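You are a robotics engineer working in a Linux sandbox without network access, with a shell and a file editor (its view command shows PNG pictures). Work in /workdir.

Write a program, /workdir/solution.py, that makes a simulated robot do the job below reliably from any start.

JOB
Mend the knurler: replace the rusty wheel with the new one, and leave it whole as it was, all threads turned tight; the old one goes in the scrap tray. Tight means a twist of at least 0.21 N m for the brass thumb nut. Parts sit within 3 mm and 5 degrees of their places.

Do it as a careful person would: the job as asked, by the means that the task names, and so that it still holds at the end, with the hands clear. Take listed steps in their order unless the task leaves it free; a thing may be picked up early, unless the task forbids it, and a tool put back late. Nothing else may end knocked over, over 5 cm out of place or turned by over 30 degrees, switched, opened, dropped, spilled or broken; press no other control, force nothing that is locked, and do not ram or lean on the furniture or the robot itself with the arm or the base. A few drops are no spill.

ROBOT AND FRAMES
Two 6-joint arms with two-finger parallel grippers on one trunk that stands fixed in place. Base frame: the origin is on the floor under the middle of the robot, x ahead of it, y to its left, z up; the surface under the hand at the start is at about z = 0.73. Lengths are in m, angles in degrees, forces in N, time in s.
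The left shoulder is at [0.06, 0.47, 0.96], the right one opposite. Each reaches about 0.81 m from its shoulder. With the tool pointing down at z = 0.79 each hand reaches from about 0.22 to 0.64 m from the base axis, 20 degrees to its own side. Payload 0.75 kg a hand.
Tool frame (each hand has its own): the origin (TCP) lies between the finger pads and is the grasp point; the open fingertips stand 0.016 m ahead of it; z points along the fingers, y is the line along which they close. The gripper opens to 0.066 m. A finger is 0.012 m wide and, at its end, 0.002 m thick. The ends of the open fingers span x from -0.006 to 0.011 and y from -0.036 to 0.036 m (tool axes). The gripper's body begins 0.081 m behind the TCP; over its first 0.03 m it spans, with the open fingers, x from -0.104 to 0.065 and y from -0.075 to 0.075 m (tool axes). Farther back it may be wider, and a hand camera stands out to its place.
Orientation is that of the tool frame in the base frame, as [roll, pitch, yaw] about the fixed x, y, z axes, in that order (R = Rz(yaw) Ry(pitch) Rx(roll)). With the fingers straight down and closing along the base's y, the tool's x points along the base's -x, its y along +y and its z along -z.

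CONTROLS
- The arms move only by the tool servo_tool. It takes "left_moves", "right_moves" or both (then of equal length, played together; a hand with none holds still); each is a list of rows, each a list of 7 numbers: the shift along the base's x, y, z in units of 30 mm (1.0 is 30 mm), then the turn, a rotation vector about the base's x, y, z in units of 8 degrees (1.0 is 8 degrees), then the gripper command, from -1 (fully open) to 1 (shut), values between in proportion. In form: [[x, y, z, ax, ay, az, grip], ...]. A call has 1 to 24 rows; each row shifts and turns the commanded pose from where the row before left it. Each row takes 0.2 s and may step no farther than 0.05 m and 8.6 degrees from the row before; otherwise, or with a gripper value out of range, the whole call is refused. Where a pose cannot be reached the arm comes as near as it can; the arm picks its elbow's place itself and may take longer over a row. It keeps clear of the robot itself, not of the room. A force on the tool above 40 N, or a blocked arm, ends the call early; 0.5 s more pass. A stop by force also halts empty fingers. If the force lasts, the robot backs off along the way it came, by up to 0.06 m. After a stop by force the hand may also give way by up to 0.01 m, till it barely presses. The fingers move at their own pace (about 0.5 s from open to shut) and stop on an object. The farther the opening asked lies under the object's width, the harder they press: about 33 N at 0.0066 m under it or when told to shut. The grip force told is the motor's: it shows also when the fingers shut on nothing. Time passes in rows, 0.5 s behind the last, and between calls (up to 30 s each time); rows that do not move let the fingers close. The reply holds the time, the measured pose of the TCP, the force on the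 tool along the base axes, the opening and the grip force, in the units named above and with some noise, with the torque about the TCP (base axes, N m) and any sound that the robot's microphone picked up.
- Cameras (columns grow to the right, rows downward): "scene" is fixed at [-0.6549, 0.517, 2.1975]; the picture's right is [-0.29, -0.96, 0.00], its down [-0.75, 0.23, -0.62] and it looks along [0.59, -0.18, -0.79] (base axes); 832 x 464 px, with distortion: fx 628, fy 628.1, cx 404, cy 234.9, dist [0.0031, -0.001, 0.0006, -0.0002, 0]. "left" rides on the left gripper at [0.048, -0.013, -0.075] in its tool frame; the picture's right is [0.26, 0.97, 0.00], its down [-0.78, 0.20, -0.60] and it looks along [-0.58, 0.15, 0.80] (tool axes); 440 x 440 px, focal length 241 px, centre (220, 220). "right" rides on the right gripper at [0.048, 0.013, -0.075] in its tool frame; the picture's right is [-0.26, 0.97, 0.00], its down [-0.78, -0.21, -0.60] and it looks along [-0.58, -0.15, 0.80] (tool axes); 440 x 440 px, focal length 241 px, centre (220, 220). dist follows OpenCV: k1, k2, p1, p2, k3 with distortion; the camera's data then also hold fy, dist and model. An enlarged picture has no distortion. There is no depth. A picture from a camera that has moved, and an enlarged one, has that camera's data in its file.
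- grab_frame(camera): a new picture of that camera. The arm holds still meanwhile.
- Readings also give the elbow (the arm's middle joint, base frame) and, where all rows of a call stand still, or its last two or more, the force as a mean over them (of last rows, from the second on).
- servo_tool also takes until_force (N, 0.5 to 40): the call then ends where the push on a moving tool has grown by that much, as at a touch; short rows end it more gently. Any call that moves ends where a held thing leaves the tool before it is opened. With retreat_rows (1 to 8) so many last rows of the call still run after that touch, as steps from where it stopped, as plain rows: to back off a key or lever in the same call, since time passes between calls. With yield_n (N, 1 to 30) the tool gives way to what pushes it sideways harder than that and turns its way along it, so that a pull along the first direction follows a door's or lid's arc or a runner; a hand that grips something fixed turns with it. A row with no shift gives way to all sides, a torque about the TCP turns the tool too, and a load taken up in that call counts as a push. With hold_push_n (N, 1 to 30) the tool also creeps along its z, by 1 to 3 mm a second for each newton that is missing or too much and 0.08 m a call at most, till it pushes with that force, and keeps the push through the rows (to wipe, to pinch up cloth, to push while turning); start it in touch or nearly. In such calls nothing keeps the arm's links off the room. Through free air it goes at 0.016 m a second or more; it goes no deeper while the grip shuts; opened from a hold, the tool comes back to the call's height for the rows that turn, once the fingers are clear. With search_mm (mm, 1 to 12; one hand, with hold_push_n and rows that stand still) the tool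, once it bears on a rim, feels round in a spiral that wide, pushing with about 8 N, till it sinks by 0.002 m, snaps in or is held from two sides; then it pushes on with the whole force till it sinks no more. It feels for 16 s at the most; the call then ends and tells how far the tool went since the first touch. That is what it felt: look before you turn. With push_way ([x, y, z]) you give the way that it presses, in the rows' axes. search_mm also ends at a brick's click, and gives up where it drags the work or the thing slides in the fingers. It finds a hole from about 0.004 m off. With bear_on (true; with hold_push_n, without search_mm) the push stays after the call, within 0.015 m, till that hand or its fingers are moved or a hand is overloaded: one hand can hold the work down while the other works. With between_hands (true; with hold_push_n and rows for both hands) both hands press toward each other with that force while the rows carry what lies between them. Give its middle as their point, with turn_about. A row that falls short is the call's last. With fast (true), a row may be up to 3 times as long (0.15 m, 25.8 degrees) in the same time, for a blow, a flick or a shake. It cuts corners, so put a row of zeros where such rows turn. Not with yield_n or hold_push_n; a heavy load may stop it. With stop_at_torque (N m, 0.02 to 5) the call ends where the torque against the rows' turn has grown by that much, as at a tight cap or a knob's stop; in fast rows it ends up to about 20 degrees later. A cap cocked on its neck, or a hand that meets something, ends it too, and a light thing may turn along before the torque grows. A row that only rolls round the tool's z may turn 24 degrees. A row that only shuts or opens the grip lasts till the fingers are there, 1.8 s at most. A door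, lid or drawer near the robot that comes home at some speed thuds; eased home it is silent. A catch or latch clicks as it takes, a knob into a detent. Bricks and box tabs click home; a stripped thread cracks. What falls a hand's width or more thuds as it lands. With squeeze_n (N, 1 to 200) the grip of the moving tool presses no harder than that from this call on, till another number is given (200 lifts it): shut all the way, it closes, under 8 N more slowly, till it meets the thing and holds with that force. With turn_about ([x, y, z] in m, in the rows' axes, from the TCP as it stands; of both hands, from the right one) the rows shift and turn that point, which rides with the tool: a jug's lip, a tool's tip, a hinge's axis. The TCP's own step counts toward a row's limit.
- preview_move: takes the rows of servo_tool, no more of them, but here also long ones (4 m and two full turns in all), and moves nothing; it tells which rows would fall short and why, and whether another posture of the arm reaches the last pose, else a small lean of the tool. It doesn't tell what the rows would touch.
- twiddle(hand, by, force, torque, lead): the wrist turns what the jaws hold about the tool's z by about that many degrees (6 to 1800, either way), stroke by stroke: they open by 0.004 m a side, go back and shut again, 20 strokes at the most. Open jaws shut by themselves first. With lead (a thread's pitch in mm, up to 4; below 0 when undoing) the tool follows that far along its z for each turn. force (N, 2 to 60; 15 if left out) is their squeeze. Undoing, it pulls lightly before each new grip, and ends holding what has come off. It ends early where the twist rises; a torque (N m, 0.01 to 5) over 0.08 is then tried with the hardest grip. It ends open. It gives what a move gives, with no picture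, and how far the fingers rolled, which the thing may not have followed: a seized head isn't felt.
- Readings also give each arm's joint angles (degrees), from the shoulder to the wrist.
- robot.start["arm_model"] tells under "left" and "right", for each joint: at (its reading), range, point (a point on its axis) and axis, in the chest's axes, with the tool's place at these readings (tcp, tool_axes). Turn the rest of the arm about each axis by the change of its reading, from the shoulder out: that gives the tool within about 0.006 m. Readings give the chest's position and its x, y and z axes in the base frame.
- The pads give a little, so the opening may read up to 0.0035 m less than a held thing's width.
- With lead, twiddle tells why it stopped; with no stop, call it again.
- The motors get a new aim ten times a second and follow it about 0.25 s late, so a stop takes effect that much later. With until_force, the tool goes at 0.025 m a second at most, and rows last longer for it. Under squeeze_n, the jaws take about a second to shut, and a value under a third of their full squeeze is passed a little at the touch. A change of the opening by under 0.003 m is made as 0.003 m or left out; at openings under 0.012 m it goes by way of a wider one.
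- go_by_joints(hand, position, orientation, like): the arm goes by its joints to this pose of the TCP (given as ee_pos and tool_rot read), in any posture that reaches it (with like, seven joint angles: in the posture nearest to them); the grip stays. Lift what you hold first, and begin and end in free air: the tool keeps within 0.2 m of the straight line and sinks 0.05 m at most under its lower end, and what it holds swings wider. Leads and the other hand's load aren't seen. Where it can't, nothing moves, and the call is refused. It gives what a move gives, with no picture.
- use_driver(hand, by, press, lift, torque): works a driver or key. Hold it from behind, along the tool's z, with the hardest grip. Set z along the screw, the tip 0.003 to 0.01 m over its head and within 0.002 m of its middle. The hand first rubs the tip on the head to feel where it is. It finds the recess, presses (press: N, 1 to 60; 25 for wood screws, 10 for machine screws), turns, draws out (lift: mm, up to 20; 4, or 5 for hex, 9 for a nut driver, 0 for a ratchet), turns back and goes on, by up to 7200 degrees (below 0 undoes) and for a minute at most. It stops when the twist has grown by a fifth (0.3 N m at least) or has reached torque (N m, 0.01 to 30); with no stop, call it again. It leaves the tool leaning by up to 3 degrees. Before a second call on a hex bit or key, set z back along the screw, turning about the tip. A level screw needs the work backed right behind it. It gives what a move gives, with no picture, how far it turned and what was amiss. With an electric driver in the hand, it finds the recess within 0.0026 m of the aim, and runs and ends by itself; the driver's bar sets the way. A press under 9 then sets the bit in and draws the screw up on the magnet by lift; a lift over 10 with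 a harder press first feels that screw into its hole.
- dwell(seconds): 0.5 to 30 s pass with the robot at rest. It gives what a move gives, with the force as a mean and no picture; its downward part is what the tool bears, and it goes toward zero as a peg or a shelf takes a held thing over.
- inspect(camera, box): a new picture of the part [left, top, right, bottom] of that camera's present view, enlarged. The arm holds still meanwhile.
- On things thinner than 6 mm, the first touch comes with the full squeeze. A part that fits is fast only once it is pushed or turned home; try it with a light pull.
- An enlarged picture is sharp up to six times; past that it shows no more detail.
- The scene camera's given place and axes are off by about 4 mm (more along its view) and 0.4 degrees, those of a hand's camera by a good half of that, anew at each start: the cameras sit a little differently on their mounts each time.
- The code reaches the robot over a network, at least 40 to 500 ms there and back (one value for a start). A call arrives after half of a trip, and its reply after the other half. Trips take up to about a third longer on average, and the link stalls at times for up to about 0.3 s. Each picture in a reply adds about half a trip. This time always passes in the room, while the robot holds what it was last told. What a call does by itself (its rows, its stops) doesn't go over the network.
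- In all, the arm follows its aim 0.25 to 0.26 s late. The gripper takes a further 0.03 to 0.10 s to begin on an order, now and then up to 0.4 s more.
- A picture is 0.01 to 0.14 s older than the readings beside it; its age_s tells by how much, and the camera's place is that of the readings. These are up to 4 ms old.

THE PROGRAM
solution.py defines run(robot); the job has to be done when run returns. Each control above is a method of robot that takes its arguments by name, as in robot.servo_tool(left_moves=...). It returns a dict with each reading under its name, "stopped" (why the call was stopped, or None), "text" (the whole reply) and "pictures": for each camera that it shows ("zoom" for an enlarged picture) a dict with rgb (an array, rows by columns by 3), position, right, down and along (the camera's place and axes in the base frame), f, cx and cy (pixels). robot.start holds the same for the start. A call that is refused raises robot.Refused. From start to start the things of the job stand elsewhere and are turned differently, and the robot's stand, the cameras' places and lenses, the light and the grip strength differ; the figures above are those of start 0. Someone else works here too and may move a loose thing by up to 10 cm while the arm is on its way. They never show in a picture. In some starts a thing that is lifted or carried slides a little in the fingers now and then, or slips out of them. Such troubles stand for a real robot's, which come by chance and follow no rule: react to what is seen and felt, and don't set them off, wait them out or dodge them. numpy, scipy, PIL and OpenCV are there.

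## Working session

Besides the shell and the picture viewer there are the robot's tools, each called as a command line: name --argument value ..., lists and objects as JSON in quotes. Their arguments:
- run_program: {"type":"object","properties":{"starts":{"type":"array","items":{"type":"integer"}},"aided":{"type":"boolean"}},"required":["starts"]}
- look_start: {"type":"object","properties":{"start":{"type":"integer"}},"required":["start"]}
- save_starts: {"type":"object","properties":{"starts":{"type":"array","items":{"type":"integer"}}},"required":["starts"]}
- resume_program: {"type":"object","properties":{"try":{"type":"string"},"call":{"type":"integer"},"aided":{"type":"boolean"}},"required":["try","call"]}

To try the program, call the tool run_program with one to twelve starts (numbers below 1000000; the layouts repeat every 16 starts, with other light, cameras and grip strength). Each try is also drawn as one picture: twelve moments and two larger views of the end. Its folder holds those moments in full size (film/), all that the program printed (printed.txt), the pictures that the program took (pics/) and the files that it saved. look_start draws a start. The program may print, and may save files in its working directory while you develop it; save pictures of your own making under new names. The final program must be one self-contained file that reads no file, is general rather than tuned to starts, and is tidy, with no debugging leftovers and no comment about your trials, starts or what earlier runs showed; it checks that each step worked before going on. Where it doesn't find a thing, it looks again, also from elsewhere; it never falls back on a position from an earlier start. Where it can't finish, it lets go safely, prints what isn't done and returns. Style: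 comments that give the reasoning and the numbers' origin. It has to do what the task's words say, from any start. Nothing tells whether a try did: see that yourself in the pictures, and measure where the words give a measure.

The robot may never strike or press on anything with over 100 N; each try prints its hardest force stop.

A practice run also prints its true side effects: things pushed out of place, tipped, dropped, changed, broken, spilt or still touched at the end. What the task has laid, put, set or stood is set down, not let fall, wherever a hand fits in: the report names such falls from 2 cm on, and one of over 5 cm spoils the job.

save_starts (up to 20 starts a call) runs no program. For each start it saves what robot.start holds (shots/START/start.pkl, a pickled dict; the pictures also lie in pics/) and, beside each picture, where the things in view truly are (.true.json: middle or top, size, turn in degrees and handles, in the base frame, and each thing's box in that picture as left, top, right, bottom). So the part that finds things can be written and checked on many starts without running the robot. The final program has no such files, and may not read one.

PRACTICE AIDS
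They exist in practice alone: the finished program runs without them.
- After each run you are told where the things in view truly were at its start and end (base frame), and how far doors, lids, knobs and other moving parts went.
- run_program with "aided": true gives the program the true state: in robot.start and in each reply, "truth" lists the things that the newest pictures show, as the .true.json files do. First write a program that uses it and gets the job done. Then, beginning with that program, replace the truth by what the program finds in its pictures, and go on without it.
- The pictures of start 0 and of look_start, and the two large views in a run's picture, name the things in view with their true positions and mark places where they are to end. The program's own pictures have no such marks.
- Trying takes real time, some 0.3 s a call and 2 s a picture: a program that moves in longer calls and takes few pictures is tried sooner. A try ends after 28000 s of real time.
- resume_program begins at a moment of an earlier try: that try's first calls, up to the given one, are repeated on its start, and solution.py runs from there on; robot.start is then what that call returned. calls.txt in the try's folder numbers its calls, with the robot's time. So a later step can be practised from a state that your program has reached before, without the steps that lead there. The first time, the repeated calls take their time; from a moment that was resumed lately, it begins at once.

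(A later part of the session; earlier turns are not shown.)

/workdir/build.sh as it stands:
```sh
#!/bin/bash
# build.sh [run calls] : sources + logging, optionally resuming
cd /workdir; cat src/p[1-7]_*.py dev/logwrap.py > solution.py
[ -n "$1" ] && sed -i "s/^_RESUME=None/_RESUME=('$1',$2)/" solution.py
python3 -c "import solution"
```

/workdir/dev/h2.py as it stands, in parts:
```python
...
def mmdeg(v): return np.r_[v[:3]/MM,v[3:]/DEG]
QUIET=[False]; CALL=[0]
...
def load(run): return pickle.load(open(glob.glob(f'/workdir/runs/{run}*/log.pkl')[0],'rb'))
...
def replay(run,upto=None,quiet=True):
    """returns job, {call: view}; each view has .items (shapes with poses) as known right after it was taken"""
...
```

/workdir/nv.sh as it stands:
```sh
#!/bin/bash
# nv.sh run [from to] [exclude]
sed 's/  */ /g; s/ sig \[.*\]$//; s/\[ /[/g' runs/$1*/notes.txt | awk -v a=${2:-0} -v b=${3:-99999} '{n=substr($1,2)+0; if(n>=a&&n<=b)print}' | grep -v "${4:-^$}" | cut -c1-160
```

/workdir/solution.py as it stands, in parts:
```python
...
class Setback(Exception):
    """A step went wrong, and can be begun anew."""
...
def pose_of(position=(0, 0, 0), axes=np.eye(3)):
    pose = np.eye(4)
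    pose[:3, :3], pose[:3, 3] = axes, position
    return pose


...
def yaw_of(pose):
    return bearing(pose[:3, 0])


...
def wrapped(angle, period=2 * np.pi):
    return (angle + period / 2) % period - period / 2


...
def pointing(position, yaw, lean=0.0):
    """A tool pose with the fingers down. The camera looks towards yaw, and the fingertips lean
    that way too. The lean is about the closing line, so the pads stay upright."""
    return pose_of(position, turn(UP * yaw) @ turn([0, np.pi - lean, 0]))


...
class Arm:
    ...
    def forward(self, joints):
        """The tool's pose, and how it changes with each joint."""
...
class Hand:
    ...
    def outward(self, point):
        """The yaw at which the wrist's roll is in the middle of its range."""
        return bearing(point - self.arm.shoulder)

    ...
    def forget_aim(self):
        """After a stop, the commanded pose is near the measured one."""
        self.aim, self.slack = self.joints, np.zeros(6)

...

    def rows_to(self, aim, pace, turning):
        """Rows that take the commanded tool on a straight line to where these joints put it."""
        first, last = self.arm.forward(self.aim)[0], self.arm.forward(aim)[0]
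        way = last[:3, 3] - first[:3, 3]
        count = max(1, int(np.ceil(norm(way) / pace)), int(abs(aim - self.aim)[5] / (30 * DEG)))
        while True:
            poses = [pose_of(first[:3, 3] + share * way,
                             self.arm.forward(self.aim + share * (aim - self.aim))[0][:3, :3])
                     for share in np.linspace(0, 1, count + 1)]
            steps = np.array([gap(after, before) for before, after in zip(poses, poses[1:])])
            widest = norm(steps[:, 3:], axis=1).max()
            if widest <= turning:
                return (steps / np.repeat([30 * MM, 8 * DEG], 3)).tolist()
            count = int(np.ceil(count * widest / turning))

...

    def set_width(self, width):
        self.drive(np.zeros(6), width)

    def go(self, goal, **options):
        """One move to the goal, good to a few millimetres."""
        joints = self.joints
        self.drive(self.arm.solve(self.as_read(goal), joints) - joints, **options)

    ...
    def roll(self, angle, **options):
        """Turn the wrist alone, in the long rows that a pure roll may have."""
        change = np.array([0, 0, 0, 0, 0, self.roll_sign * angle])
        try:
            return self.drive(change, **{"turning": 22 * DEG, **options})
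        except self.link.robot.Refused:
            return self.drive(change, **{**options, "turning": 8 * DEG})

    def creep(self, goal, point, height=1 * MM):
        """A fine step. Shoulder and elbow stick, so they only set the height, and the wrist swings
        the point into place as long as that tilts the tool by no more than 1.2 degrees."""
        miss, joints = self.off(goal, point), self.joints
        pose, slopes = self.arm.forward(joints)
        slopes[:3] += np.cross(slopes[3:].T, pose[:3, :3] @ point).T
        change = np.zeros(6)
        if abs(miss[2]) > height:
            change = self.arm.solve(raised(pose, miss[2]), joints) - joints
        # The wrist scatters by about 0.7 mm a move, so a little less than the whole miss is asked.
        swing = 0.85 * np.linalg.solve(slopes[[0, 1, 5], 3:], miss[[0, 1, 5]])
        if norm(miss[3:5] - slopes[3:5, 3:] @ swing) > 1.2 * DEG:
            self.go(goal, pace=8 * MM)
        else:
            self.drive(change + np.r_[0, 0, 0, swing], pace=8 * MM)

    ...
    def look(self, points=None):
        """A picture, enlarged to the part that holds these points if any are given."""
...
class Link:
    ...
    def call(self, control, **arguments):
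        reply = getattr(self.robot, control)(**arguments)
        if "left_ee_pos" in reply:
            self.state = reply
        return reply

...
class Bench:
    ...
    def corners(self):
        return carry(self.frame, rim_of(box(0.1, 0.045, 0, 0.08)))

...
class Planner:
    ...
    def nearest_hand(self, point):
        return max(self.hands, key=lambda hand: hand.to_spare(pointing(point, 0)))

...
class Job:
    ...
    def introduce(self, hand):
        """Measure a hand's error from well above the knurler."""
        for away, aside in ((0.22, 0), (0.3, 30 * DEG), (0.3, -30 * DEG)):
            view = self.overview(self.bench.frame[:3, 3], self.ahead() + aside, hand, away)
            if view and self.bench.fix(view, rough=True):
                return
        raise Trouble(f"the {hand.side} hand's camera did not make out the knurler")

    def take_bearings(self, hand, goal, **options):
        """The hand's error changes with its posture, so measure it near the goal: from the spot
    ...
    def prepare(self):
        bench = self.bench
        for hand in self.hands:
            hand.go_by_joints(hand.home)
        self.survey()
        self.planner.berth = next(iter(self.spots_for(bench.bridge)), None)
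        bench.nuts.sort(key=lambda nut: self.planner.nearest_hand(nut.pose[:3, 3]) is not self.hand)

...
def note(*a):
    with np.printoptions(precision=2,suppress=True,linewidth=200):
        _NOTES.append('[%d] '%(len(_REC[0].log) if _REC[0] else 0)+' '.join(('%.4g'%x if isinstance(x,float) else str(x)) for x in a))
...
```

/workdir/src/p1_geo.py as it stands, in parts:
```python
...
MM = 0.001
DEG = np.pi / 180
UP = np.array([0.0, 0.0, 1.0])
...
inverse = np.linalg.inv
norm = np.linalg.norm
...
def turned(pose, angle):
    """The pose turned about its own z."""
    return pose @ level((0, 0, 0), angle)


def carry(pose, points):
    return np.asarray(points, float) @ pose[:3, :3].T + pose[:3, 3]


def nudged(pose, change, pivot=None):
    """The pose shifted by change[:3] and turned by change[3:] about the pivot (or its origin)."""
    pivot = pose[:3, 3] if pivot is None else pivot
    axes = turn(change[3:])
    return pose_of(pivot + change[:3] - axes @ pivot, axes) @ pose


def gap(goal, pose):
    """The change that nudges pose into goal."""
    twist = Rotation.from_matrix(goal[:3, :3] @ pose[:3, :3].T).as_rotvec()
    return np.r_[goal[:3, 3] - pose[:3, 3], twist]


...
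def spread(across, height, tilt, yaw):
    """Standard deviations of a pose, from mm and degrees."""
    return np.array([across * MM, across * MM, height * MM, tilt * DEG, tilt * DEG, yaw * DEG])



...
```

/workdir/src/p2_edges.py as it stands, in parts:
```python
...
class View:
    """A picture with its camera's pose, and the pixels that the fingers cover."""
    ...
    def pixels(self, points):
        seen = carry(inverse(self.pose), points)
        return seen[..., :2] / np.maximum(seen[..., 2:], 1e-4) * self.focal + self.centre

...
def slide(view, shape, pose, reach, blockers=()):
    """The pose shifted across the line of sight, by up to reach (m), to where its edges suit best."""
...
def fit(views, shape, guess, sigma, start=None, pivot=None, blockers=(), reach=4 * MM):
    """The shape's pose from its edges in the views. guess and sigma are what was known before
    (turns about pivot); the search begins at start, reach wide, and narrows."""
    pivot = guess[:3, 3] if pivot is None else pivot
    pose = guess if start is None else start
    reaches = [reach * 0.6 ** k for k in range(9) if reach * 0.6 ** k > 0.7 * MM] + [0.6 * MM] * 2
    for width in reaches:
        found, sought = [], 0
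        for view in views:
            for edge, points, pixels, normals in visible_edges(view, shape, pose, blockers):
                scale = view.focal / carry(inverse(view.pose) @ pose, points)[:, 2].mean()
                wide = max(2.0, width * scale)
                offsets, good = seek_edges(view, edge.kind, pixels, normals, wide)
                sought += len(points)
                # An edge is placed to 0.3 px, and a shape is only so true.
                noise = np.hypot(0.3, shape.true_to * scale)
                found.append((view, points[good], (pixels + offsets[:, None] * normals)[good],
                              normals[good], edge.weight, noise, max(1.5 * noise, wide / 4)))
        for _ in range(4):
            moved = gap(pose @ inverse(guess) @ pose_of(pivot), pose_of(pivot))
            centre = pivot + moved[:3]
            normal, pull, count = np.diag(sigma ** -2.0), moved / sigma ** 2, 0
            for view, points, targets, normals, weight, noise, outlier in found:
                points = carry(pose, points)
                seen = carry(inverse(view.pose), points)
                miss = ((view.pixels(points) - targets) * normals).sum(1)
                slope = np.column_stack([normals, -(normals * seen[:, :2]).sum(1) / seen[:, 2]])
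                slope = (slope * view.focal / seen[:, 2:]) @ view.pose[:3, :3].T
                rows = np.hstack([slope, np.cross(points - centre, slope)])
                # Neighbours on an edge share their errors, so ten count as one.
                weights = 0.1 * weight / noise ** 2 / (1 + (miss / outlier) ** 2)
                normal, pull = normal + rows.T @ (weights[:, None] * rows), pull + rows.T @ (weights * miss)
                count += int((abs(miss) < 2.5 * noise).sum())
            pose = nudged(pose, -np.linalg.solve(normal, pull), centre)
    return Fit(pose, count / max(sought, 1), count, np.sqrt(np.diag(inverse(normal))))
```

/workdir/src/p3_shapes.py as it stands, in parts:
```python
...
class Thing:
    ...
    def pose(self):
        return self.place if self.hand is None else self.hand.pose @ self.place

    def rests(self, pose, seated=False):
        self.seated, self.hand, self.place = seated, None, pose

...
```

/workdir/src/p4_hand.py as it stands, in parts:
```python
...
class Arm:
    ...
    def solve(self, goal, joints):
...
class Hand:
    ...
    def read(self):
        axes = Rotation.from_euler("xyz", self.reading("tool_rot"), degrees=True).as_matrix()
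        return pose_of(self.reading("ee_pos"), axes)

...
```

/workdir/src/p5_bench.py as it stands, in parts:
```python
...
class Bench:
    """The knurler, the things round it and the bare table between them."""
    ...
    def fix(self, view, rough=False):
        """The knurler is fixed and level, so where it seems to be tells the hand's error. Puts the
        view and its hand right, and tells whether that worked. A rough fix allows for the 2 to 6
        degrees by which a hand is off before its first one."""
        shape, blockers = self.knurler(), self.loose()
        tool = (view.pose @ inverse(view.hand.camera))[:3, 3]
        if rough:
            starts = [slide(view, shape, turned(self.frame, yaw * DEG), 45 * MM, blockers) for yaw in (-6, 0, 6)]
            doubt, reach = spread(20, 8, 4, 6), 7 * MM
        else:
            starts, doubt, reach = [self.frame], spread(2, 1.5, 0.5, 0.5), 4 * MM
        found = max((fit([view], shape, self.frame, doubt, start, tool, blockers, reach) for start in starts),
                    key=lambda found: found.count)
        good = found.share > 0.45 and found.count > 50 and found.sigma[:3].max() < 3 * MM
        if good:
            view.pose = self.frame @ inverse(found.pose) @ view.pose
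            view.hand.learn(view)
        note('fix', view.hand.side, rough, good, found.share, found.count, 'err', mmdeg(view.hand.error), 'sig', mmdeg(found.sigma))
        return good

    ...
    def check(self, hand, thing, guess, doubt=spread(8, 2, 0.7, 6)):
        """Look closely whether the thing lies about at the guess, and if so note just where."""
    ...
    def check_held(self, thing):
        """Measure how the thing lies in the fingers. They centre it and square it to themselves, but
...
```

```bash
cd /workdir && cat > dev/ed.py <<'E'
def sub(f,a,b):
    f={'1':'src/p1_geo.py','2':'src/p2_edges.py','3':'src/p3_shapes.py','4':'src/p4_hand.py','5':'src/p5_bench.py','6':'src/p6_plan.py','7':'src/p7_job.py'}.get(str(f),f)
    s=open(f).read(); assert s.count(a)==1,(f,a,s.count(a)); open(f,'w').write(s.replace(a,b))
def between(f,a,b,new):
    f={'1':'src/p1_geo.py','2':'src/p2_edges.py','3':'src/p3_shapes.py','4':'src/p4_hand.py','5':'src/p5_bench.py','6':'src/p6_plan.py','7':'src/p7_job.py'}.get(str(f),f)
    s=open(f).read(); assert s.count(a)==1,(f,a,s.count(a)); i=s.index(a); j=s.index(b,i+len(a)); open(f,'w').write(s[:i]+new+s[j:])
E
python3 - <<'E'
exec(open('dev/ed.py').read())
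sub(2,'''        found, sought = [], 0
''','''        found, sought = [], np.zeros(2)
''')
sub(2,'''                sought += len(points)
''','''                # Long straight edges also fit a shape that has slid along them, so the edges that
                # face along the shape and those that face across it are counted apart.
                facing = (normals @ (view.pixels(carry(pose, points[0] + np.eye(3)[:2] * MM)) - pixels[0]).T) ** 2
                facing /= facing.sum(1, keepdims=True)
                sought += facing.sum(0)
''')
sub(2,'''normals[good], edge.weight, noise,''','''normals[good], facing[good], edge.weight, noise,''')
sub(2,'''moved / sigma ** 2, 0
            for view, points, targets, normals, weight, noise, outlier in found:''','''moved / sigma ** 2, np.zeros(2)
            for view, points, targets, normals, facing, weight, noise, outlier in found:''')
sub(2,'''                count += int((abs(miss) < 2.5 * noise).sum())
''','''                count += facing[abs(miss) < 2.5 * noise].sum(0)
''')
sub(2,"count / max(sought, 1), count,","(count / (sought + 3)).min(), count.sum(),")
between(5,'''        if rough:
            starts =''','''        found = max(''','''        if rough:
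            starts = [slide(view, shape, turned(self.frame, yaw * DEG), 45 * MM, blockers) for yaw in (-6, 0, 6)]
            doubt, reach = spread(20, 8, 4, 6), 7 * MM
        else:
            starts = [self.frame, slide(view, shape, self.frame, 15 * MM, blockers)]
            doubt, reach = spread(4, 1.5, 0.5, 0.5), 4 * MM
''')
E
cat >> dev/h2.py <<'E'
class FakeHand:
    def __init__(s,v): s.camera=v['camera']; s.side=v['side']; s.error=np.zeros(6)
    def learn(s,view): s.error=gap(view.pose@inverse(s.camera),view.read)
def case(d):
    v=View.__new__(View); v.__dict__.update(d['view']); v.rgb=v.rgb.astype(np.float32); v.hand=FakeHand(d['view']); b=Bench(); b.frame=d['frame']
    for t,(n,p,se,held) in zip(b.things,d['things']):
        if p is not None: t.rests(p,se)
    for t in b.nuts:
        if t.seated: t.seat=carry(inverse(b.frame),t.pose[:3,3])
    return v,b
def cases(*runs): return [d for r in runs for d in pickle.load(open(f'/workdir/dev/cases_{r}.pkl','rb'))]
E
cat > t27.py <<'E'
exec(open('dev/h2.py').read())
for d in cases(*sys.argv[1:]):
    if d['kind']=='fix':
        v,b=case(d); CALL[0]=d['call']; QUIET[0]=True; R=[]
        of=fit
        def fit(*a,**k): f=of(*a,**k); R.append(f); return f
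        g=b.fix(v,d['rough']); fit=of
        C=v.hand.camera
        print(d['run'][-7:],d['call'],d['rough'],g,' '.join('%.2f/%d'%(f.share,f.count) for f in R),'vs before',mmdeg(gap(v.pose@inverse(C),d['after']@inverse(C)))[:3])
E
python3 t27.py 015_start9 016_start26 016_start16 | awk 'NR<56 || NR%4==0'
```

```text
_start9 6 True True 0.60/408 0.60/408 0.18/130 vs before [-0.01  0.01 -0.02]
_start9 8 True True 0.62/414 0.62/414 0.62/414 vs before [-0.03 -0.04  0.01]
_start9 15 True True 0.59/384 0.59/385 0.58/382 vs before [ 0.15 -0.04  0.02]
_start9 18 False True 0.80/331 0.81/332 vs before [-0.02 -0.02  0.02]
_start9 40 False True 0.63/350 0.63/349 vs before [0. 0. 0.]
_start9 54 False True 0.92/344 0.91/343 vs before [-0.04 -0.02  0.  ]
_start9 83 False True 0.67/309 0.68/381 vs before [ 0.26  0.01 -0.21]
_start9 96 False True 0.81/468 0.81/464 vs before [ 0. -0. -0.]
_start9 111 False True 0.60/152 0.60/152 vs before [-0.02 -0.02  0.01]
_start9 139 False True 0.56/101 0.55/99 vs before [ 0.05 -0.01 -0.01]
_start9 150 False False 0.39/134 0.39/132 vs before [ 0.36 -0.55  0.04]
_start9 163 False True 0.51/90 0.51/90 vs before [-0.01 -0.   -0.01]
_start9 173 False True 0.75/225 0.75/226 vs before [ 0.01 -0.   -0.  ]
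_start9 184 False True 0.77/347 0.77/354 vs before [-0.    0.01 -0.  ]
_start9 250 False True 0.70/244 0.70/245 vs before [-0.02  0.02 -0.  ]
_start9 261 False True 0.71/314 0.71/318 vs before [ 0.01  0.   -0.01]
_start9 338 False True 0.57/285 0.57/285 vs before [ 0.02 -0.01 -0.01]
start26 6 True True 0.58/419 0.59/424 0.58/418 vs before [ 0.04 -0.17  0.09]
start26 8 True True 0.62/404 0.62/405 0.62/406 vs before [ 0.12 -0.01 -0.  ]
start26 17 True True 0.71/494 0.71/492 0.22/129 vs before [-0.12 -0.04 -0.07]
start26 21 False True 0.60/241 0.63/242 vs before [-0.06 -0.07  0.  ]
start26 65 False True 0.78/434 0.78/433 vs before [ 0.  0. -0.]
start26 82 True True 0.48/359 0.49/363 0.48/361 vs before [-0.09  0.16  0.07]
start26 91 False True 0.11/271 0.73/361 vs before [-0.38  6.25 -0.54]
start26 103 True True 0.54/380 0.55/380 0.55/380 vs before [ 0.01 -0.   -0.02]
start26 112 False True 0.10/280 0.64/367 vs before [-0.3   5.95 -0.28]
start26 124 True True 0.55/380 0.56/382 0.55/379 vs before [-0.01 -0.11 -0.09]
start26 133 False True 0.09/270 0.63/369 vs before [-0.32  6.02 -0.2 ]
start26 144 True True 0.60/404 0.60/403 0.60/407 vs before [-0.06  0.01 -0.06]
start26 153 False True 0.69/379 0.68/376 vs before [-0.31  2.1  -0.18]
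start26 165 True True 0.59/395 0.60/399 0.59/398 vs before [-0.12  0.03 -0.  ]
start26 174 False True 0.10/267 0.77/376 vs before [-0.56  6.58 -0.41]
start16 6 True True 0.59/293 0.59/294 0.59/293 vs before [ 0.01 -0.07 -0.07]
start16 8 True True 0.59/400 0.59/399 0.59/399 vs before [-0.06 -0.07  0.03]
start16 13 True True 0.61/413 0.61/411 0.61/412 vs before [-0.01 -0.02  0.01]
start16 17 False True 0.71/361 0.71/363 vs before [-0.   -0.02  0.  ]
start16 53 False True 0.80/273 0.81/276 vs before [-0.01  0.   -0.01]
start16 90 False True 0.78/457 0.78/457 vs before [0.01 0.01 0.  ]
start16 104 False True 0.67/255 0.67/255 vs before [-0. -0.  0.]
start16 130 False True 0.72/171 0.72/171 vs before [-0.02 -0.01  0.  ]
start16 146 False True 0.67/243 0.67/244 vs before [-0.01  0.   -0.  ]
start16 156 False True 0.59/111 0.59/112 vs before [-0.03  0.01 -0.01]
start16 165 False True 0.51/97 0.51/97 vs before [-0.01 -0.01 -0.  ]
start16 173 False True 0.49/92 0.49/92 vs before [0.01 0.01 0.01]
start16 185 False True 0.54/102 0.54/102 vs before [ 0.    0.   -0.01]
start16 193 False True 0.48/62 0.48/62 vs before [-0.01  0.01  0.01]
start16 201 False True 0.47/77 0.47/77 vs before [-0.01 -0.01 -0.  ]
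start16 217 False True 0.50/84 0.50/84 vs before [0. 0. 0.]
start16 227 False True 0.46/77 0.46/77 vs before [-0.02 -0.02 -0.01]
start16 235 False True 0.49/91 0.49/91 vs before [ 0.01 -0.   -0.  ]
start16 245 False True 0.52/91 0.52/91 vs before [-0.01 -0.01  0.  ]
start16 259 False False 0.29/48 0.27/47 vs before [0. 0. 0.]
start16 259 True True 0.38/43 0.48/58 0.22/42 vs before [-0.   -0.01 -0.04]
start16 273 False False 0.37/73 0.38/72 vs before [-0.7  -0.11  0.74]
start16 284 False False 0.41/73 0.41/73 vs before [-0.37 -0.14 -0.22]
start16 295 False True 0.47/89 0.47/89 vs before [-0.01 -0.01 -0.01]
start16 329 True True 0.41/52 0.51/66 0.21/24 vs before [ 0.3  -0.03 -0.4 ]
start16 375 False False 0.40/55 0.31/55 vs before [0. 0. 0.]
start16 379 True True 0.42/51 0.54/65 0.20/21 vs before [ 0.   -0.01 -0.  ]
start16 426 False True 0.60/97 0.52/89 vs before [ 0. -0.  0.]
start16 480 False False 0.41/38 0.43/39 vs before [0. 0. 0.]
```

```bash
cd /workdir && sed -i 's/good = found.share > 0.45 and found.count > 50/good = found.share > 0.33 and found.count > 50/' src/p5_bench.py && cat > t28.py <<'E'
exec(open('dev/h2.py').read())
KEY=['nut','nut','bridge','rusty','new wheel','tray']; out={}
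for d in cases(*sys.argv[1:]):
    if d['kind']!='fix':
        v,b=case(d); CALL[0]=d['call']; QUIET[0]=True; R=[]; th=b.things[d['which']]
        of=fit
        def fit(*a,**k): f=of(*a,**k); R.append(f); return f
        b.close_up=lambda *a:v
        if d['kind']=='check': g=b.check(v.hand,th,d['guess'],*d['doubt']); P=R[-1].pose
        else:
            v.hand.pose=v.pose@inverse(v.hand.camera); th.held(v.hand,d['guess']); b.check_held(th); P=v.hand.pose@R[-1].pose
        fit=of
        K=d['frame']; KT=d['KT'] if abs(gap(K,d['KT'])[5])<1.5 else turned(d['KT'],np.pi)
        mid=carry(KT@inverse(K)@P,UP*th.shape.height/2)
        e=min([norm(np.array(t['centre'])-mid) for t in d['truth'] if KEY[d['which']] in t['name'] and 'centre' in t]+[.099])/MM
        out.setdefault((d['kind'],KEY[d['which']],'right' if e<5 else 'WRONG'),[]).append('%.2f/%d(%s:%d)'%(R[-1].share,R[-1].count,d['run'][-2:],d['call'])+(' e%.0f'%e if 3<e<15 else ''))
for k in sorted(out): print(k,len(out[k]),' '.join(sorted(out[k],reverse=k[2]=='WRONG')[:9]))
E
python3 t28.py 015_start9 016_start26 016_start16
```

```text
('check', 'bridge', 'WRONG') 1 0.90/227(16:150) e9
('check', 'bridge', 'right') 2 0.84/298(t9:174) 0.94/257(t9:154)
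('check', 'new wheel', 'WRONG') 6 0.21/33(16:9) 0.15/25(16:10) 0.14/16(26:9) 0.14/16(16:11) 0.14/13(26:11) 0.03/9(26:10)
('check', 'new wheel', 'right') 7 0.91/97(t9:151) 0.93/96(26:18) 0.94/99(16:147) 0.95/108(16:121) e4 0.95/108(16:14) 0.95/108(t9:131) 0.95/108(t9:9)
('check', 'nut', 'WRONG') 30 0.31/24(26:88) 0.23/12(26:128) 0.22/23(26:105) 0.21/10(26:107) 0.20/11(26:86) 0.20/10(26:169) 0.19/22(26:126) 0.19/10(26:148) 0.19/10(26:145)
('check', 'nut', 'right') 21 0.31/32(t9:287) 0.33/32(t9:274) 0.36/35(t9:280) 0.42/37(t9:269) 0.42/39(t9:291) 0.45/37(t9:203) 0.54/46(t9:210) 0.72/57(t9:216) 0.72/63(t9:80)
('check', 'tray', 'WRONG') 2 0.35/78(16:113) e5 0.07/18(t9:10)
('check', 'tray', 'right') 4 0.42/48(26:12) 0.57/150(t9:16) 0.61/140(16:15) 0.80/103(t9:122) e3
('held', 'bridge', 'WRONG') 3 0.91/201(16:498) e13 0.87/191(16:481) e8 0.71/170(16:98) e5
('held', 'bridge', 'right') 30 0.81/182(16:186) 0.82/182(16:166) 0.82/182(16:305) 0.82/186(16:174) 0.82/187(16:330) 0.84/188(16:218) 0.84/193(16:260) 0.85/187(16:391) 0.85/188(16:228)
('held', 'new wheel', 'right') 2 0.76/77(t9:140) 0.88/89(16:131)
('held', 'nut', 'WRONG') 1 0.83/55(16:84) e11
('held', 'nut', 'right') 6 0.33/24(16:47) e4 0.77/53(t9:90) 0.78/52(26:59) e4 0.89/59(t9:47) 0.90/60(t9:185) 0.90/61(t9:262)
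('held', 'rusty', 'right') 2 0.53/59(16:114) e5 0.53/61(t9:123)
```

```bash
cd /workdir && python3 - <<'E'
exec(open('dev/ed.py').read())
between(4,'''    def rows_to(self, aim, pace, turning):''','''    def set_width(''','''    def rows_for(self, change, pace, turning):
        """Rows that change the joints by this much, with the tool on a straight line. A joint only
        follows once its command has crossed the dead band, so that part is added. At the band's edge
        it would creep on, so the command of one that is to rest goes to the middle."""
        moving = abs(change) > 0.25 * self.BAND
        slack = moving * np.sign(change) * self.BAND
        start = self.aim
        self.aim = np.clip(start + moving * change + slack - self.slack, self.arm.low + DEG, self.arm.high - DEG)
        self.slack = slack
        first, last = (self.arm.forward(joints)[0][:3, 3] for joints in (start, self.aim))
        count = max(1, int(np.ceil(norm(last - first) / pace)), int(abs(self.aim - start)[5] / (30 * DEG)))
        while True:
            poses = [pose_of(first + share * (last - first), self.arm.forward(start + share * (self.aim - start))[0][:3, :3])
                     for share in np.linspace(0, 1, count + 1)]
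            steps = np.array([gap(after, before) for before, after in zip(poses, poses[1:])])
            widest = norm(steps[:, 3:], axis=1).max()
            if widest <= turning:
                return [[*row, self.grip] for row in (steps / np.repeat([30 * MM, 8 * DEG], 3)).tolist()]
            count = int(np.ceil(count * widest / turning))

    def drive(self, change, width=None, pace=30 * MM, turning=8 * DEG, **options):
        """Set the fingers, then change the joints by this much. Tells whether a torque stopped it."""
        before, aim, slack, rows = self.joints, self.aim, self.slack, []
        if width is not None:
            rows = self.rows_for(np.zeros(6), pace, turning)
            self.grip = float(np.clip(1 - 2 * width / self.OPEN, -1, 1))
            rows.append([0.0] * 6 + [self.grip])
        if change.any():
            rows += self.rows_for(change, pace, turning)
        for first in range(0, len(rows), 24):
            moves = {f"{self.side}_moves": rows[first:first + 24]}
            stopped = self.link.call("servo_tool", **moves, **options)["stopped"]
            if stopped:
                self.forget_aim()
                if "stop_at_torque" in options and "left the tool" not in stopped:
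                    return True
                raise Setback(f"the {self.side} hand was stopped: {stopped}")
        # A joint that has followed its command is at the band's edge; the others are reckoned.
        moved = self.joints - before
        reckoned = np.clip(slack + self.aim - aim - moved, -self.BAND, self.BAND)
        self.slack = np.where(moved * np.sign(self.slack) > 0.25 * DEG, self.slack, reckoned)
        return False

''')
between(4,'''        """Turn the wrist alone, in''','''    def creep(''','''        """Turn the wrist alone, in the long rows that a pure roll may have."""
        return self.drive(np.array([0, 0, 0, 0, 0, self.roll_sign * angle]), **{"turning": 22 * DEG, **options})

''')
E
cat > dev/exp1.py <<'E'

def _exp(self):
    self.to_do=[]; self.prepare(); b=self.bench; hand=self.planner.nearest_hand(b.frame[:3,3])
    if not hand.fixed: self.introduce(hand)
    yaw=yaw_of(b.frame)
    if abs(wrapped(yaw-hand.outward(b.frame[:3,3])))>np.pi/2: yaw+=np.pi
    self.take_bearings(hand,pointing(b.frame[:3,3]+UP*.12,yaw),width=0.04)
    e0=hand.error.copy()
    P=[(0,y,0) for y in (-40,-20,0,20,40,20,0,-20,-40)]+[(0,y,-15) for y in (-40,0,40,0,-40)]+[(x,0,0) for x in (-40,0,40,0,-40)]+[(0,0,z) for z in (60,30,0,-15,0,30)]
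    for p in P:
        hand.error=e0.copy()
        hand.go(pointing(carry(b.frame,np.array(p)*MM)+UP*.12,yaw))
        v=hand.look(b.corners()); b.fix(v); note('grid',p,hand.joints/DEG,mmdeg(hand.error-e0))
    hand.error=e0.copy(); hand.go(pointing(b.frame[:3,3]+UP*.12,yaw))
    for k in range(6):
        hand.roll((5 if k%2 else -5)*DEG); note('rest',hand.read[:3,3]/MM,(hand.aim-hand.joints)/DEG)
        hand.roll((120 if k%2 else -120)*DEG); note('rest',hand.read[:3,3]/MM,(hand.aim-hand.joints)/DEG)
Job.mend=_exp
E
./build.sh && cat dev/exp1.py >> solution.py && python3 -c "import solution" && echo ok
```

```text
ok
```

```bash
cd /workdir && python3 - <<'E'
exec(open('dev/ed.py').read())
sub(4,'''        if width is not None:
            rows = self.rows_for(np.zeros(6), pace, turning)
''','''        # The long rows of a roll, and the row that waits for the fingers, may do nothing else.
        if width is not None or not change[:5].any():
            rows = self.rows_for(np.zeros(6), pace, turning)
        if width is not None:
''')
E
./build.sh && cat dev/exp1.py >> solution.py && python3 -c "import solution" && echo ok
```

```text
ok
```

run_program --starts '[16,25]' --aided true

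```text
start 16: the program ran to its end; ended at 101 s after 85 calls; force stops 0; side effects: none; picture: runs/017_start16/film.png
truly, at the start (base frame, m): new wheel middle [0.239, 0.137, 0.741], turned -37.0 degrees; yellow bridge middle [0.277, 0.256, 0.786], turned -45.0 degrees; brass thumb nut middle [0.236, 0.297, 0.799], turned -45.0 degrees; brass thumb nut middle [0.318, 0.215, 0.799], turned -45.0 degrees; rusty wheel middle [0.277, 0.256, 0.769], turned -45.0 degrees; scrap tray top [0.386, 0.087, 0.734], turned 129.0 degrees; leaflet middle [0.439, 0.491, 0.863], turned -55.0 degrees; scrap tray middle [0.386, 0.087, 0.745], turned -51.0 degrees; sample box right lid wing middle [0.118, 0.669, 0.731], turned to 0.0 degrees (shut 90.0, open 0.0); red plug middle [0.639, -0.009, 0.737], turned -135.0 degrees; blue plug middle [0.636, -0.063, 0.737], turned -135.0 degrees
truly, at the end (base frame, m): new wheel middle [0.239, 0.137, 0.741], turned -37.0 degrees; yellow bridge middle [0.277, 0.256, 0.786], turned -45.0 degrees; brass thumb nut middle [0.236, 0.297, 0.799], turned -45.0 degrees; brass thumb nut middle [0.318, 0.215, 0.799], turned -45.0 degrees; rusty wheel middle [0.277, 0.256, 0.769], turned -45.0 degrees; scrap tray top [0.386, 0.087, 0.734], turned 129.0 degrees; leaflet middle [0.439, 0.491, 0.863], turned -55.0 degrees; sample box right lid wing middle [0.118, 0.669, 0.731], turned to 0.0 degrees (shut 90.0, open 0.0); scrap tray middle [0.386, 0.087, 0.745], turned -51.0 degrees
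truly, parts that move: sample box right lid wing turns from 90 (shut) to 0 (open) degrees: 0 at the start, 0 to 0 on the way, 0 at the end

start 25: the program ran to its end; ended at 74 s after 83 calls; force stops 0; side effects: none; picture: runs/017_start25/film.png
truly, at the start (base frame, m): new wheel middle [0.312, 0.103, 0.741], turned -13.0 degrees; yellow bridge middle [0.377, -0.015, 0.786], turned -90.0 degrees; brass thumb nut middle [0.377, 0.043, 0.799], turned -90.0 degrees; brass thumb nut middle [0.377, -0.073, 0.799], turned -90.0 degrees; rusty wheel middle [0.377, -0.015, 0.769], turned -90.0 degrees; scrap tray top [0.401, -0.185, 0.734], turned 65.0 degrees; scrap tray middle [0.401, -0.185, 0.745], turned -115.0 degrees; black lids middle [0.387, 0.29, 0.738], turned -90.0 degrees; stirrers middle [0.262, 0.29, 0.738], turned -6.0 degrees; leaflet middle [0.624, 0.013, 0.863], turned -90.0 degrees; sample box right side middle [0.358, 0.38, 0.731], turned to 0.0 degrees (shut 90.0, open 0.0); sample box right front ear middle [0.256, 0.38, 0.731], turned to -0.0 degrees (shut 90.0, open 0.0); sample box right back ear middle [0.458, 0.38, 0.731], turned to 0.0 degrees (shut 90.0, open 0.0); red plug middle [0.445, -0.458, 0.737], turned 180.0 degrees; blue plug middle [0.405, -0.494, 0.737], turned 180.0 degrees; black plug middle [0.485, -0.494, 0.737], turned 180.0 degrees
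truly, at the end (base frame, m): new wheel middle [0.312, 0.103, 0.741], turned -13.0 degrees; yellow bridge middle [0.377, -0.015, 0.786], turned -90.0 degrees; brass thumb nut middle [0.377, 0.043, 0.799], turned -90.0 degrees; brass thumb nut middle [0.377, -0.073, 0.799], turned -90.0 degrees; rusty wheel middle [0.377, -0.015, 0.769], turned -90.0 degrees; scrap tray top [0.401, -0.185, 0.734], turned 65.0 degrees; sample box right front ear middle [0.256, 0.38, 0.731], turned to -0.0 degrees (shut 90.0, open 0.0); stirrers middle [0.262, 0.29, 0.738], turned -6.0 degrees; sample box right side middle [0.358, 0.38, 0.731], turned to 0.0 degrees (shut 90.0, open 0.0); sample box front wall middle [0.258, 0.5, 0.731], turned to -0.0 degrees (shut 90.0, open 0.0); sample box wall top middle [0.231, 0.5, 0.731], turned to -0.0 degrees (shut 90.0, open 0.0); sample box inner wall middle [0.205, 0.5, 0.731], turned to 0.0 degrees (shut 90.0, open 0.0); sample box middle [0.358, 0.5, 0.731], turned -90.0 degrees; black lids middle [0.387, 0.29, 0.738], turned -90.0 degrees; blue plug middle [0.405, -0.494, 0.737], turned 180.0 degrees; red plug middle [0.445, -0.458, 0.737], turned 180.0 degrees
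truly, parts that move: sample box right side turns from 90 (shut) to 0 (open) degrees: 0 at the start, 0 to 0 on the way, 0 at the end; sample box right front ear turns from 90 (shut) to 0 (open) degrees: -0 at the start, -0 to -0 on the way, -0 at the end; sample box right back ear turns from 90 (shut) to 0 (open) degrees: 0 at the start, 0 to 0 on the way, 0 at the end; sample box front wall turns from 90 (shut) to 0 (open) degrees: -0 at the start, -0 to -0 on the way, -0 at the end; sample box wall top turns from 90 (shut) to 0 (open) degrees: -0 at the start, -0 to -0 on the way, -0 at the end; sample box inner wall turns from 90 (shut) to 0 (open) degrees: 0 at the start, 0 to 0 on the way, 0 at the end
```

```bash
cd /workdir && cat > t29.py <<'E'
exec(open('dev/h2.py').read()); exec(open('dev/exp1.py').read())
for run in sys.argv[1:]:
    D=[]; of=Bench.fix
    def fix(self,view,rough=False):
        g=of(self,view,rough); h=view.hand
        D.append(dict(call=CALL[0],g=g,q=h.joints,read=view.read,true=view.pose@inverse(h.camera),arm=h.arm,K=self.frame,lag=h.aim-h.joints)); return g
    Bench.fix=fix; job,V=replay(run); Bench.fix=of
    D=D[-26:]; d0=D[3]; arm=d0['arm']; R=d0['K'][:3,:3]
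    e=gap(d0['true'],d0['read']); dq=arm.solve(d0['true'],d0['q'])-d0['q']; print(run,'err',mmdeg(e),'dq',dq/DEG)
    pt=np.array([0,0,0.016])
    for d in D[1:]:
        a=gap(d['true']@pose_of(pt),nudged(d['read'],e)@pose_of(pt)); b=gap(d['true']@pose_of(pt),arm.forward(d['q']+dq)[0]@pose_of(pt))
        print(d['call'],int(d['g']),np.round(carry(inverse(d['K']),d['true'][:3,3])/MM),'const',a[:3]@R/MM,a[3:]@R/DEG,'joint',b[:3]@R/MM,b[3:]@R/DEG)
E
python3 t29.py 017_start16 017_start25 | sed 's/  */ /g; s/\[ /[/g'; ./nv.sh 017_start16 | grep rest;  ./nv.sh 017_start25 | grep rest
```

```text
017_start16 err [3.78 -1.38 -1.76 -3.92 -1.99 2.01] dq [-1.42 -1.5 2.44 1.93 -5.01 -0.71]
22 1 [-2. -41. 117.] const [-1.65 -1.13 -0.2 ] [-0.69 0.3 0.01] joint [-1.26 -1.15 -0.15] [-0.21 0.09 -0.02]
24 1 [1. -21. 124.] const [-0.87 -0.71 0.22] [-0.55 0.2 -0.02] joint [-0.89 -0.5 0.69] [-0.35 0.06 -0.14]
26 1 [-1. 1. 118.] const [-0. 0. 0.] [0. -0. -0.] joint [-0. -0. -0.] [-0. 0. -0.]
28 1 [1. 18. 120.] const [0.32 0.71 0.29] [0.19 -0.08 -0.09] joint [0.9 0.39 0.36] [-0.06 -0.05 -0.01]
30 1 [1. 43. 118.] const [1.06 1.77 0.11] [0.32 -0.14 0.01] joint [1.82 1.72 0.1 ] [-0.1 -0.04 -0.03]
32 1 [3. 21. 123.] const [0.28 0.53 0.1 ] [0.08 -0.1 -0.05] joint [0.85 0.01 0.58] [-0.15 -0.1 0.14]
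34 1 [-0. -2. 122.] const [-0.25 -0.39 -0.18] [-0.06 0.06 -0.07] joint [-0.12 -0.12 0.15] [0.03 0.06 0.14]
36 1 [-3. -20. 119.] const [-0.78 -0.43 -0.11] [-0.51 0.24 0.05] joint [0.13 -0.39 0.27] [-0.31 -0.05 0.05]
38 1 [2. -42. 123.] const [-1.56 -1.13 0.24] [-0.74 0.3 -0.05] joint [-1.27 -0.97 0.33] [-0.23 -0.03 0.12]
40 1 [-3. -42. 102.] const [-1.81 -0.84 -0.12] [-0.62 0.32 0.11] joint [-1.65 -0.71 -0.84] [-0.22 0.07 0.08]
42 1 [2. 0. 108.] const [-0.34 0.38 0.3 ] [0.05 0.03 0.07] joint [0.14 0.19 0.13] [-0.02 -0.06 0.02]
44 1 [-2. 43. 102.] const [1.11 2.17 -0.01] [0.35 -0.08 0.14] joint [1.78 1.56 -0.4 ] [-0.21 -0.07 0.04]
46 1 [0. -1. 108.] const [-0.34 0.07 0.15] [0.04 0.06 0.03] joint [0.23 0.08 0.28] [0.03 -0.06 0.05]
48 1 [-4. -39. 102.] const [-1.37 -0.51 -0.19] [-0.6 0.32 0.14] joint [-1.24 -0.71 -0.36] [-0.25 0.12 0.12]
50 1 [-41. -0. 120.] const [-0.31 0.63 0.28] [-0.15 0.16 0.05] joint [0.13 1.69 1.65] [-0.18 0.08 0.08]
52 1 [-3. -1. 119.] const [-0.35 0.05 -0.19] [-0.01 0.12 0.01] joint [0.4 -0.01 0.07] [-0. 0.1 0.07]
54 1 [40. -1. 119.] const [0.04 -0.57 -0.17] [-0.08 0.01 -0.16] joint [0.07 -1.49 -0.64] [-0. -0.02 -0.04]
56 1 [1. 1. 123.] const [-0.16 -0.2 0.29] [-0.02 0.01 -0.07] joint [-0.59 -0.11 0.1 ] [0.01 -0.06 -0.02]
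58 1 [-41. 1. 121.] const [-0.04 0.77 0.57] [-0.15 0.17 0.04] joint [-0.2 1.28 1.81] [-0.25 0.06 0.02]
60 1 [1. -2. 181.] const [0.2 -1.41 0.33] [-0.4 0.08 -0.46] joint [0.03 -0.95 2.59] [-0.26 0.06 -0.06]
62 1 [-1. -1. 145.] const [-0.33 -0.73 -0.28] [-0.21 0.05 -0.21] joint [-0.27 -0.54 0.08] [-0.09 -0.02 0.01]
64 1 [1. 0. 118.] const [-0.14 -0.01 -0.16] [-0.03 0.02 -0.02] joint [0.34 -0.23 -0.24] [-0.03 -0.25 0.07]
66 1 [0. 0. 107.] const [-0.42 0.48 -0.09] [0.03 0.07 0.06] joint [0.11 -0.07 -0.21] [0.01 -0.03 0.07]
68 1 [-2. 1. 122.] const [-0.2 0.29 0.31] [-0. 0.01 -0.05] joint [-0.19 -0.06 0.72] [-0.07 0.02 -0.02]
70 1 [-1. -1. 151.] const [-0.1 -0.88 0.19] [-0.18 0.08 -0.24] joint [-0.51 -0.55 1.64] [-0.06 0.14 0.01]
017_start25 err [-4.13 3.03 -0.11 2.42 0.24 -0.08] dq [-0.07 -2.02 3.8 1.56 -3.63 -0.36]
20 1 [-1. -44. 120.] const [0. -0.1 0.17] [-0.44 -0.05 -0.14] joint [-1.75 0.45 0.1 ] [-0.32 -0.04 -0.01]
22 1 [4. -19. 119.] const [-0.31 -0.08 0.05] [-0.33 -0.07 -0.1 ] joint [-1.23 0.77 0.19] [-0.3 -0.24 -0.11]
24 1 [1. -1. 119.] const [0. 0. 0.] [-0. -0. -0.] joint [-0. 0. 0.] [-0. -0. -0.]
26 1 [2. 19. 120.] const [-0.42 -0.13 -0.15] [0.03 0.03 0.08] joint [1.09 -0.72 -0.3 ] [0. -0.04 -0.07]
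28 1 [2. 39. 120.] const [-0.13 0.07 -0.09] [-0.03 0.01 0.13] joint [2.2 -1.61 -0.68] [-0.15 -0.05 -0.09]
30 1 [1. 18. 118.] const [-0.65 0.39 0.47] [0.06 0.07 0.08] joint [0.69 -1.51 -0.28] [-0.03 -0.11 0.05]
32 1 [1. -1. 121.] const [-0.23 -0.08 0.15] [-0.01 -0.03 0.03] joint [-0.38 -0.22 -0.23] [0.03 -0.04 -0.02]
34 1 [1. -21. 121.] const [-0.52 0.17 0.09] [-0.41 -0.09 -0.07] joint [-1.25 -0.1 0.28] [-0.39 -0.13 -0.02]
36 1 [1. -41. 120.] const [-0.37 -0.04 -0.03] [-0.39 -0.04 -0.12] joint [-1.92 0.39 0.44] [-0.27 -0.11 0.01]
38 1 [2. -42. 107.] const [-0.39 -0.26 0.4 ] [-0.39 0.03 -0.15] joint [-1.85 0.44 -0.63] [-0.26 -0.1 -0.12]
40 1 [3. 0. 103.] const [-0.33 0.08 0.05] [0.03 -0.03 -0.08] joint [-0.68 -0.25 -0.28] [0.04 -0.09 0. ]
42 1 [1. 39. 104.] const [-0.25 0.03 -0.13] [-0.03 -0.05 0.1 ] joint [1.28 -1.32 -0.77] [-0.15 -0.12 -0.06]
44 1 [-2. -2. 103.] const [-0.62 -0.05 0.1 ] [0.02 -0.06 -0.06] joint [0.01 -0.53 -0.52] [0.01 -0.18 -0.1 ]
46 1 [2. -41. 106.] const [-0.24 -0.19 0.19] [-0.35 -0.06 -0.17] joint [-1.96 0.43 0.24] [-0.27 -0.07 -0.03]
48 1 [-37. -2. 120.] const [0.27 -0.84 -0.04] [-0.05 0.04 0.26] joint [2.92 -2.76 -1.52] [-0.03 -0.14 -0.01]
50 1 [-1. -1. 118.] const [-0.45 -0.28 0.13] [0. -0.03 0.04] joint [0.12 -0.42 -0.35] [-0. -0.12 -0.03]
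52 1 [41. -0. 121.] const [-0.49 0.82 0.32] [-0.04 -0.09 -0.2 ] joint [-1.58 1.28 0.58] [-0.13 -0.17 -0.02]
54 1 [2. -3. 121.] const [-0.15 -0.27 0.11] [-0.04 -0.04 0. ] joint [-0.39 -0.05 -0.22] [-0.04 -0.12 -0.06]
56 1 [-39. -2. 119.] const [0.08 -0.69 -0.42] [-0.08 -0.01 0.29] joint [2.82 -3. -1.01] [-0.01 -0.13 -0.05]
58 1 [0. -1. 179.] const [-0.32 0.03 0.48] [-0.2 -0.05 0.24] joint [0.88 -1.3 0.31] [-0.25 -0.21 -0.03]
60 1 [1. -1. 152.] const [-0.2 -0.21 -0.04] [-0.14 -0.05 0.12] joint [0.18 -0.8 0.11] [-0.15 -0.12 -0.06]
62 1 [1. -1. 120.] const [-0.21 -0.06 0.05] [-0. -0.03 0. ] joint [-0.3 -0.42 -0.28] [-0.02 -0.05 -0. ]
64 1 [1. -2. 104.] const [-0.44 0.17 -0.05] [0. -0.02 -0.05] joint [-0.55 -0.02 -0.31] [0.02 -0.08 -0.04]
66 1 [2. -1. 118.] const [-0.13 -0.19 -0.32] [-0.01 -0.02 -0. ] joint [-0.42 -0.34 0.03] [0.05 -0.09 -0.06]
68 1 [1. -2. 149.] const [-0.17 -0.26 0.06] [-0.06 -0.03 0.14] joint [0.37 -0.83 0.36] [-0.05 -0.17 -0.04]
[72] rest [281.8 264.1 849.6] [0.11 -0.81 -0.46 0.01 0.05 -0.31]
[73] rest [281.9 263.8 849.7] [0.12 -0.62 -0.4 0.05 0.07 -0.82]
[74] rest [281.8 263.4 849.8] [0.07 -0.61 -0.42 0.11 0.02 0.06]
[75] rest [281.7 262.9 849.9] [0.12 -0.52 -0.53 0.02 0.15 0.87]
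[76] rest [280.9 262.8 850. ] [0.17 -0.64 -0.39 -0.16 -0.13 -0.08]
[77] rest [280.6 262.6 850. ] [0.08 -0.61 -0.44 -0.06 -0.07 -0.82]
[78] rest [280.6 262.4 849.7] [0.14 -0.68 -0.43 -0.06 -0.08 0.57]
[79] rest [280.8 262.3 849.8] [0.18 -0.58 -0.46 -0.09 -0.11 0.9 ]
[80] rest [281.1 261.8 849.7] [0.15 -0.65 -0.4 -0.09 -0.01 -0.3 ]
[81] rest [281.7 261.5 849.7] [0.15 -0.59 -0.46 0.06 0.22 -0.82]
[82] rest [281.2 262. 849.8] [0.14 -0.63 -0.41 0.09 -0.09 0.36]
[83] rest [281.3 261.6 849.8] [0.12 -0.61 -0.44 0.09 -0.05 0.61]
[70] rest [379.6 -19.8 852.2] [-0.08 -1.25 -0.51 0.07 -0.01 0.34]
[71] rest [379.3 -20.4 853.4] [-0.08 -1.06 -0.56 0.14 -0.33 0.47]
[72] rest [380.7 -19.2 853.5] [-0.03 -1.22 -0.46 0.19 0.03 -0.89]
[73] rest [379.8 -19.8 853.8] [-0.07 -1.1 -0.65 0.05 -0.31 -0.64]
[74] rest [379.8 -19.9 854. ] [-0.07 -1.14 -0.6 0.15 -0.34 0.3 ]
[75] rest [380.5 -18.1 854.6] [-0.01 -1.17 -0.45 -0.13 0.05 0.86]
[76] rest [381.1 -17.7 855. ] [-0.05 -1.11 -0.62 -0.05 0.18 -0.6 ]
[77] rest [380.4 -18.3 854.6] [-0.1 -1.25 -0.5 -0.04 -0.25 -0.62]
[78] rest [380.9 -18.3 854.7] [-0.06 -1.1 -0.68 0.06 -0.09 0.41]
[79] rest [381.9 -16.9 856.3] [-0. -1.13 -0.33 -0.1 0.02 0.47]
[80] rest [382.2 -16.6 856.3] [-0.06 -1.14 -0.64 -0.03 0.12 -0.61]
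[81] rest [382.5 -16.8 856.9] [-0.08 -1.16 -0.49 0.09 -0.11 -0.72]
```

```bash
cd /workdir && cat > solution.py <<'E'
def show(r):
    print(r['clock'],r['left_ee_pos'],r['left_tool_rot'],r['left_wrist_force'],r['stopped'],[(t['centre'],t['yaw'],t['tilt']) for t in r.get('truth',[]) if 'bridge' in t['name']])
    print('  ',[l for l in r['text'].split('\n') if not l.startswith(('left','right','chest','clock'))])
def run(robot):
    show(robot.start)
    show(robot.servo_tool(left_moves=[[0,0,0,0,0,0,1]]*3,hold_push_n=8,search_mm=5,push_way=[0,0,-1]))
    show(robot.dwell(seconds=1))
    show(robot.servo_tool(left_moves=[[0,0,-0.2,0,0,0,1]]*2))
E
```

```text
(no output)
```

resume_program --try "016_start16" --call 161 --aided true

```text
start 16: the program ran to its end; ended at 294 s after 3 calls; force stops 0; side effects: kn bridge is still touched; picture: runs/018_start16/film.png
truly, at the start (base frame, m): new wheel middle [0.239, 0.137, 0.741], turned -37.0 degrees; yellow bridge middle [0.277, 0.256, 0.786], turned -45.0 degrees; brass thumb nut middle [0.236, 0.297, 0.799], turned -45.0 degrees; brass thumb nut middle [0.318, 0.215, 0.799], turned -45.0 degrees; rusty wheel middle [0.277, 0.256, 0.769], turned -45.0 degrees; scrap tray top [0.386, 0.087, 0.734], turned 129.0 degrees; leaflet middle [0.439, 0.491, 0.863], turned -55.0 degrees; scrap tray middle [0.386, 0.087, 0.745], turned -51.0 degrees; sample box right lid wing middle [0.118, 0.669, 0.731], turned to 0.0 degrees (shut 90.0, open 0.0); red plug middle [0.639, -0.009, 0.737], turned -135.0 degrees; blue plug middle [0.636, -0.063, 0.737], turned -135.0 degrees
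truly, at the end (base frame, m): new wheel middle [0.277, 0.256, 0.769], turned -82.0 degrees; yellow bridge middle [0.277, 0.255, 0.786], turned -45.0 degrees; brass thumb nut middle [0.437, 0.235, 0.738], turned 79.0 degrees; rusty wheel middle [0.388, 0.09, 0.745], turned -45.0 degrees; scrap tray top [0.386, 0.087, 0.734], turned 129.0 degrees; scrap tray middle [0.386, 0.087, 0.745], turned -51.0 degrees; leaflet middle [0.439, 0.491, 0.863], turned -55.0 degrees; sample box right lid wing middle [0.118, 0.669, 0.731], turned to 0.0 degrees (shut 90.0, open 0.0)
truly, parts that move: sample box right lid wing turns from 90 (shut) to 0 (open) degrees: 0 at the start, 0 to 0 on the way, 0 at the end; sample box lid turns from 90 (shut) to 0 (open) degrees: 0 at the start, 0 to 0 on the way, 0 at the end; sample box lid flap turns from 90 (shut) to 0 (open) degrees: 0 at the start, 0 to 0 on the way, 0 at the end
281.5 [0.2845, 0.2649, 0.8195] [178.1, -3.6, 131.6] [-0.4, -0.1, 1.1] None [([0.279, 0.258, 0.805], -45.0, 1)]
   []
290.9 [0.2813, 0.263, 0.7997] [177.7, -3.0, 131.9] [-1.1, -0.5, -0.5] stopped in row 3 (left hand): it sank and bears again, or is held from two sides; the commanded pose is now the measured one [([0.277, 0.256, 0.786], -45.0, 0)]
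   ['the left tool went since the first touch: [-0.0031, -0.0016, -0.0165]', 'stopped in row 3 (left hand): it sank and bears again, or is held from two sides; the commanded pose is now the measured one']
292.8 [0.2814, 0.263, 0.7997] [177.7, -3.0, 131.9] [0.2, 0.7, -1.7] None [([0.277, 0.256, 0.786], -45.0, 0)]
   []
294.1 [0.2822, 0.2621, 0.7989] [177.7, -2.7, 131.8] [-5.2, 6.8, 28.0] None [([0.277, 0.255, 0.786], -45.0, 0)]
   []
```

```bash
cd /workdir && cat > solution.py <<'E'
import numpy as np
S='right'; KEY='nut'
def show(r,tag=''):
    p=np.array(r[S+'_ee_pos'])
    print(tag,r['clock'],r[S+'_ee_pos'],r[S+'_tool_rot'],r[S+'_wrist_force'],r[S+'_width'],[(t['centre'],t['yaw'],t['tilt']) for t in r.get('truth',[]) if KEY in t['name'] and np.linalg.norm(p-t['centre'])<.04])
    x=[l[:110] for l in r['text'].split('\n') if not l.startswith(('left','right','chest','clock'))]
    if x: print('  ',x)
def run(robot):
    def mv(*rows,**k): return robot.servo_tool(**{S+'_moves':[list(r) for r in rows]},**k)
    show(robot.start)
    for dx,dy in ((0,0),(3,0),(-3,3),(0,-6)):
        show(mv([dx/30,dy/30,0,0,0,0,1]),'aside')
        show(mv(*[[0,0,0,0,0,0,1]]*3,hold_push_n=6,search_mm=5,push_way=[0,0,-1]),'search')
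        show(mv([0,0,.45,0,0,0,1]),'up')
E
```

```text
(no output)
```

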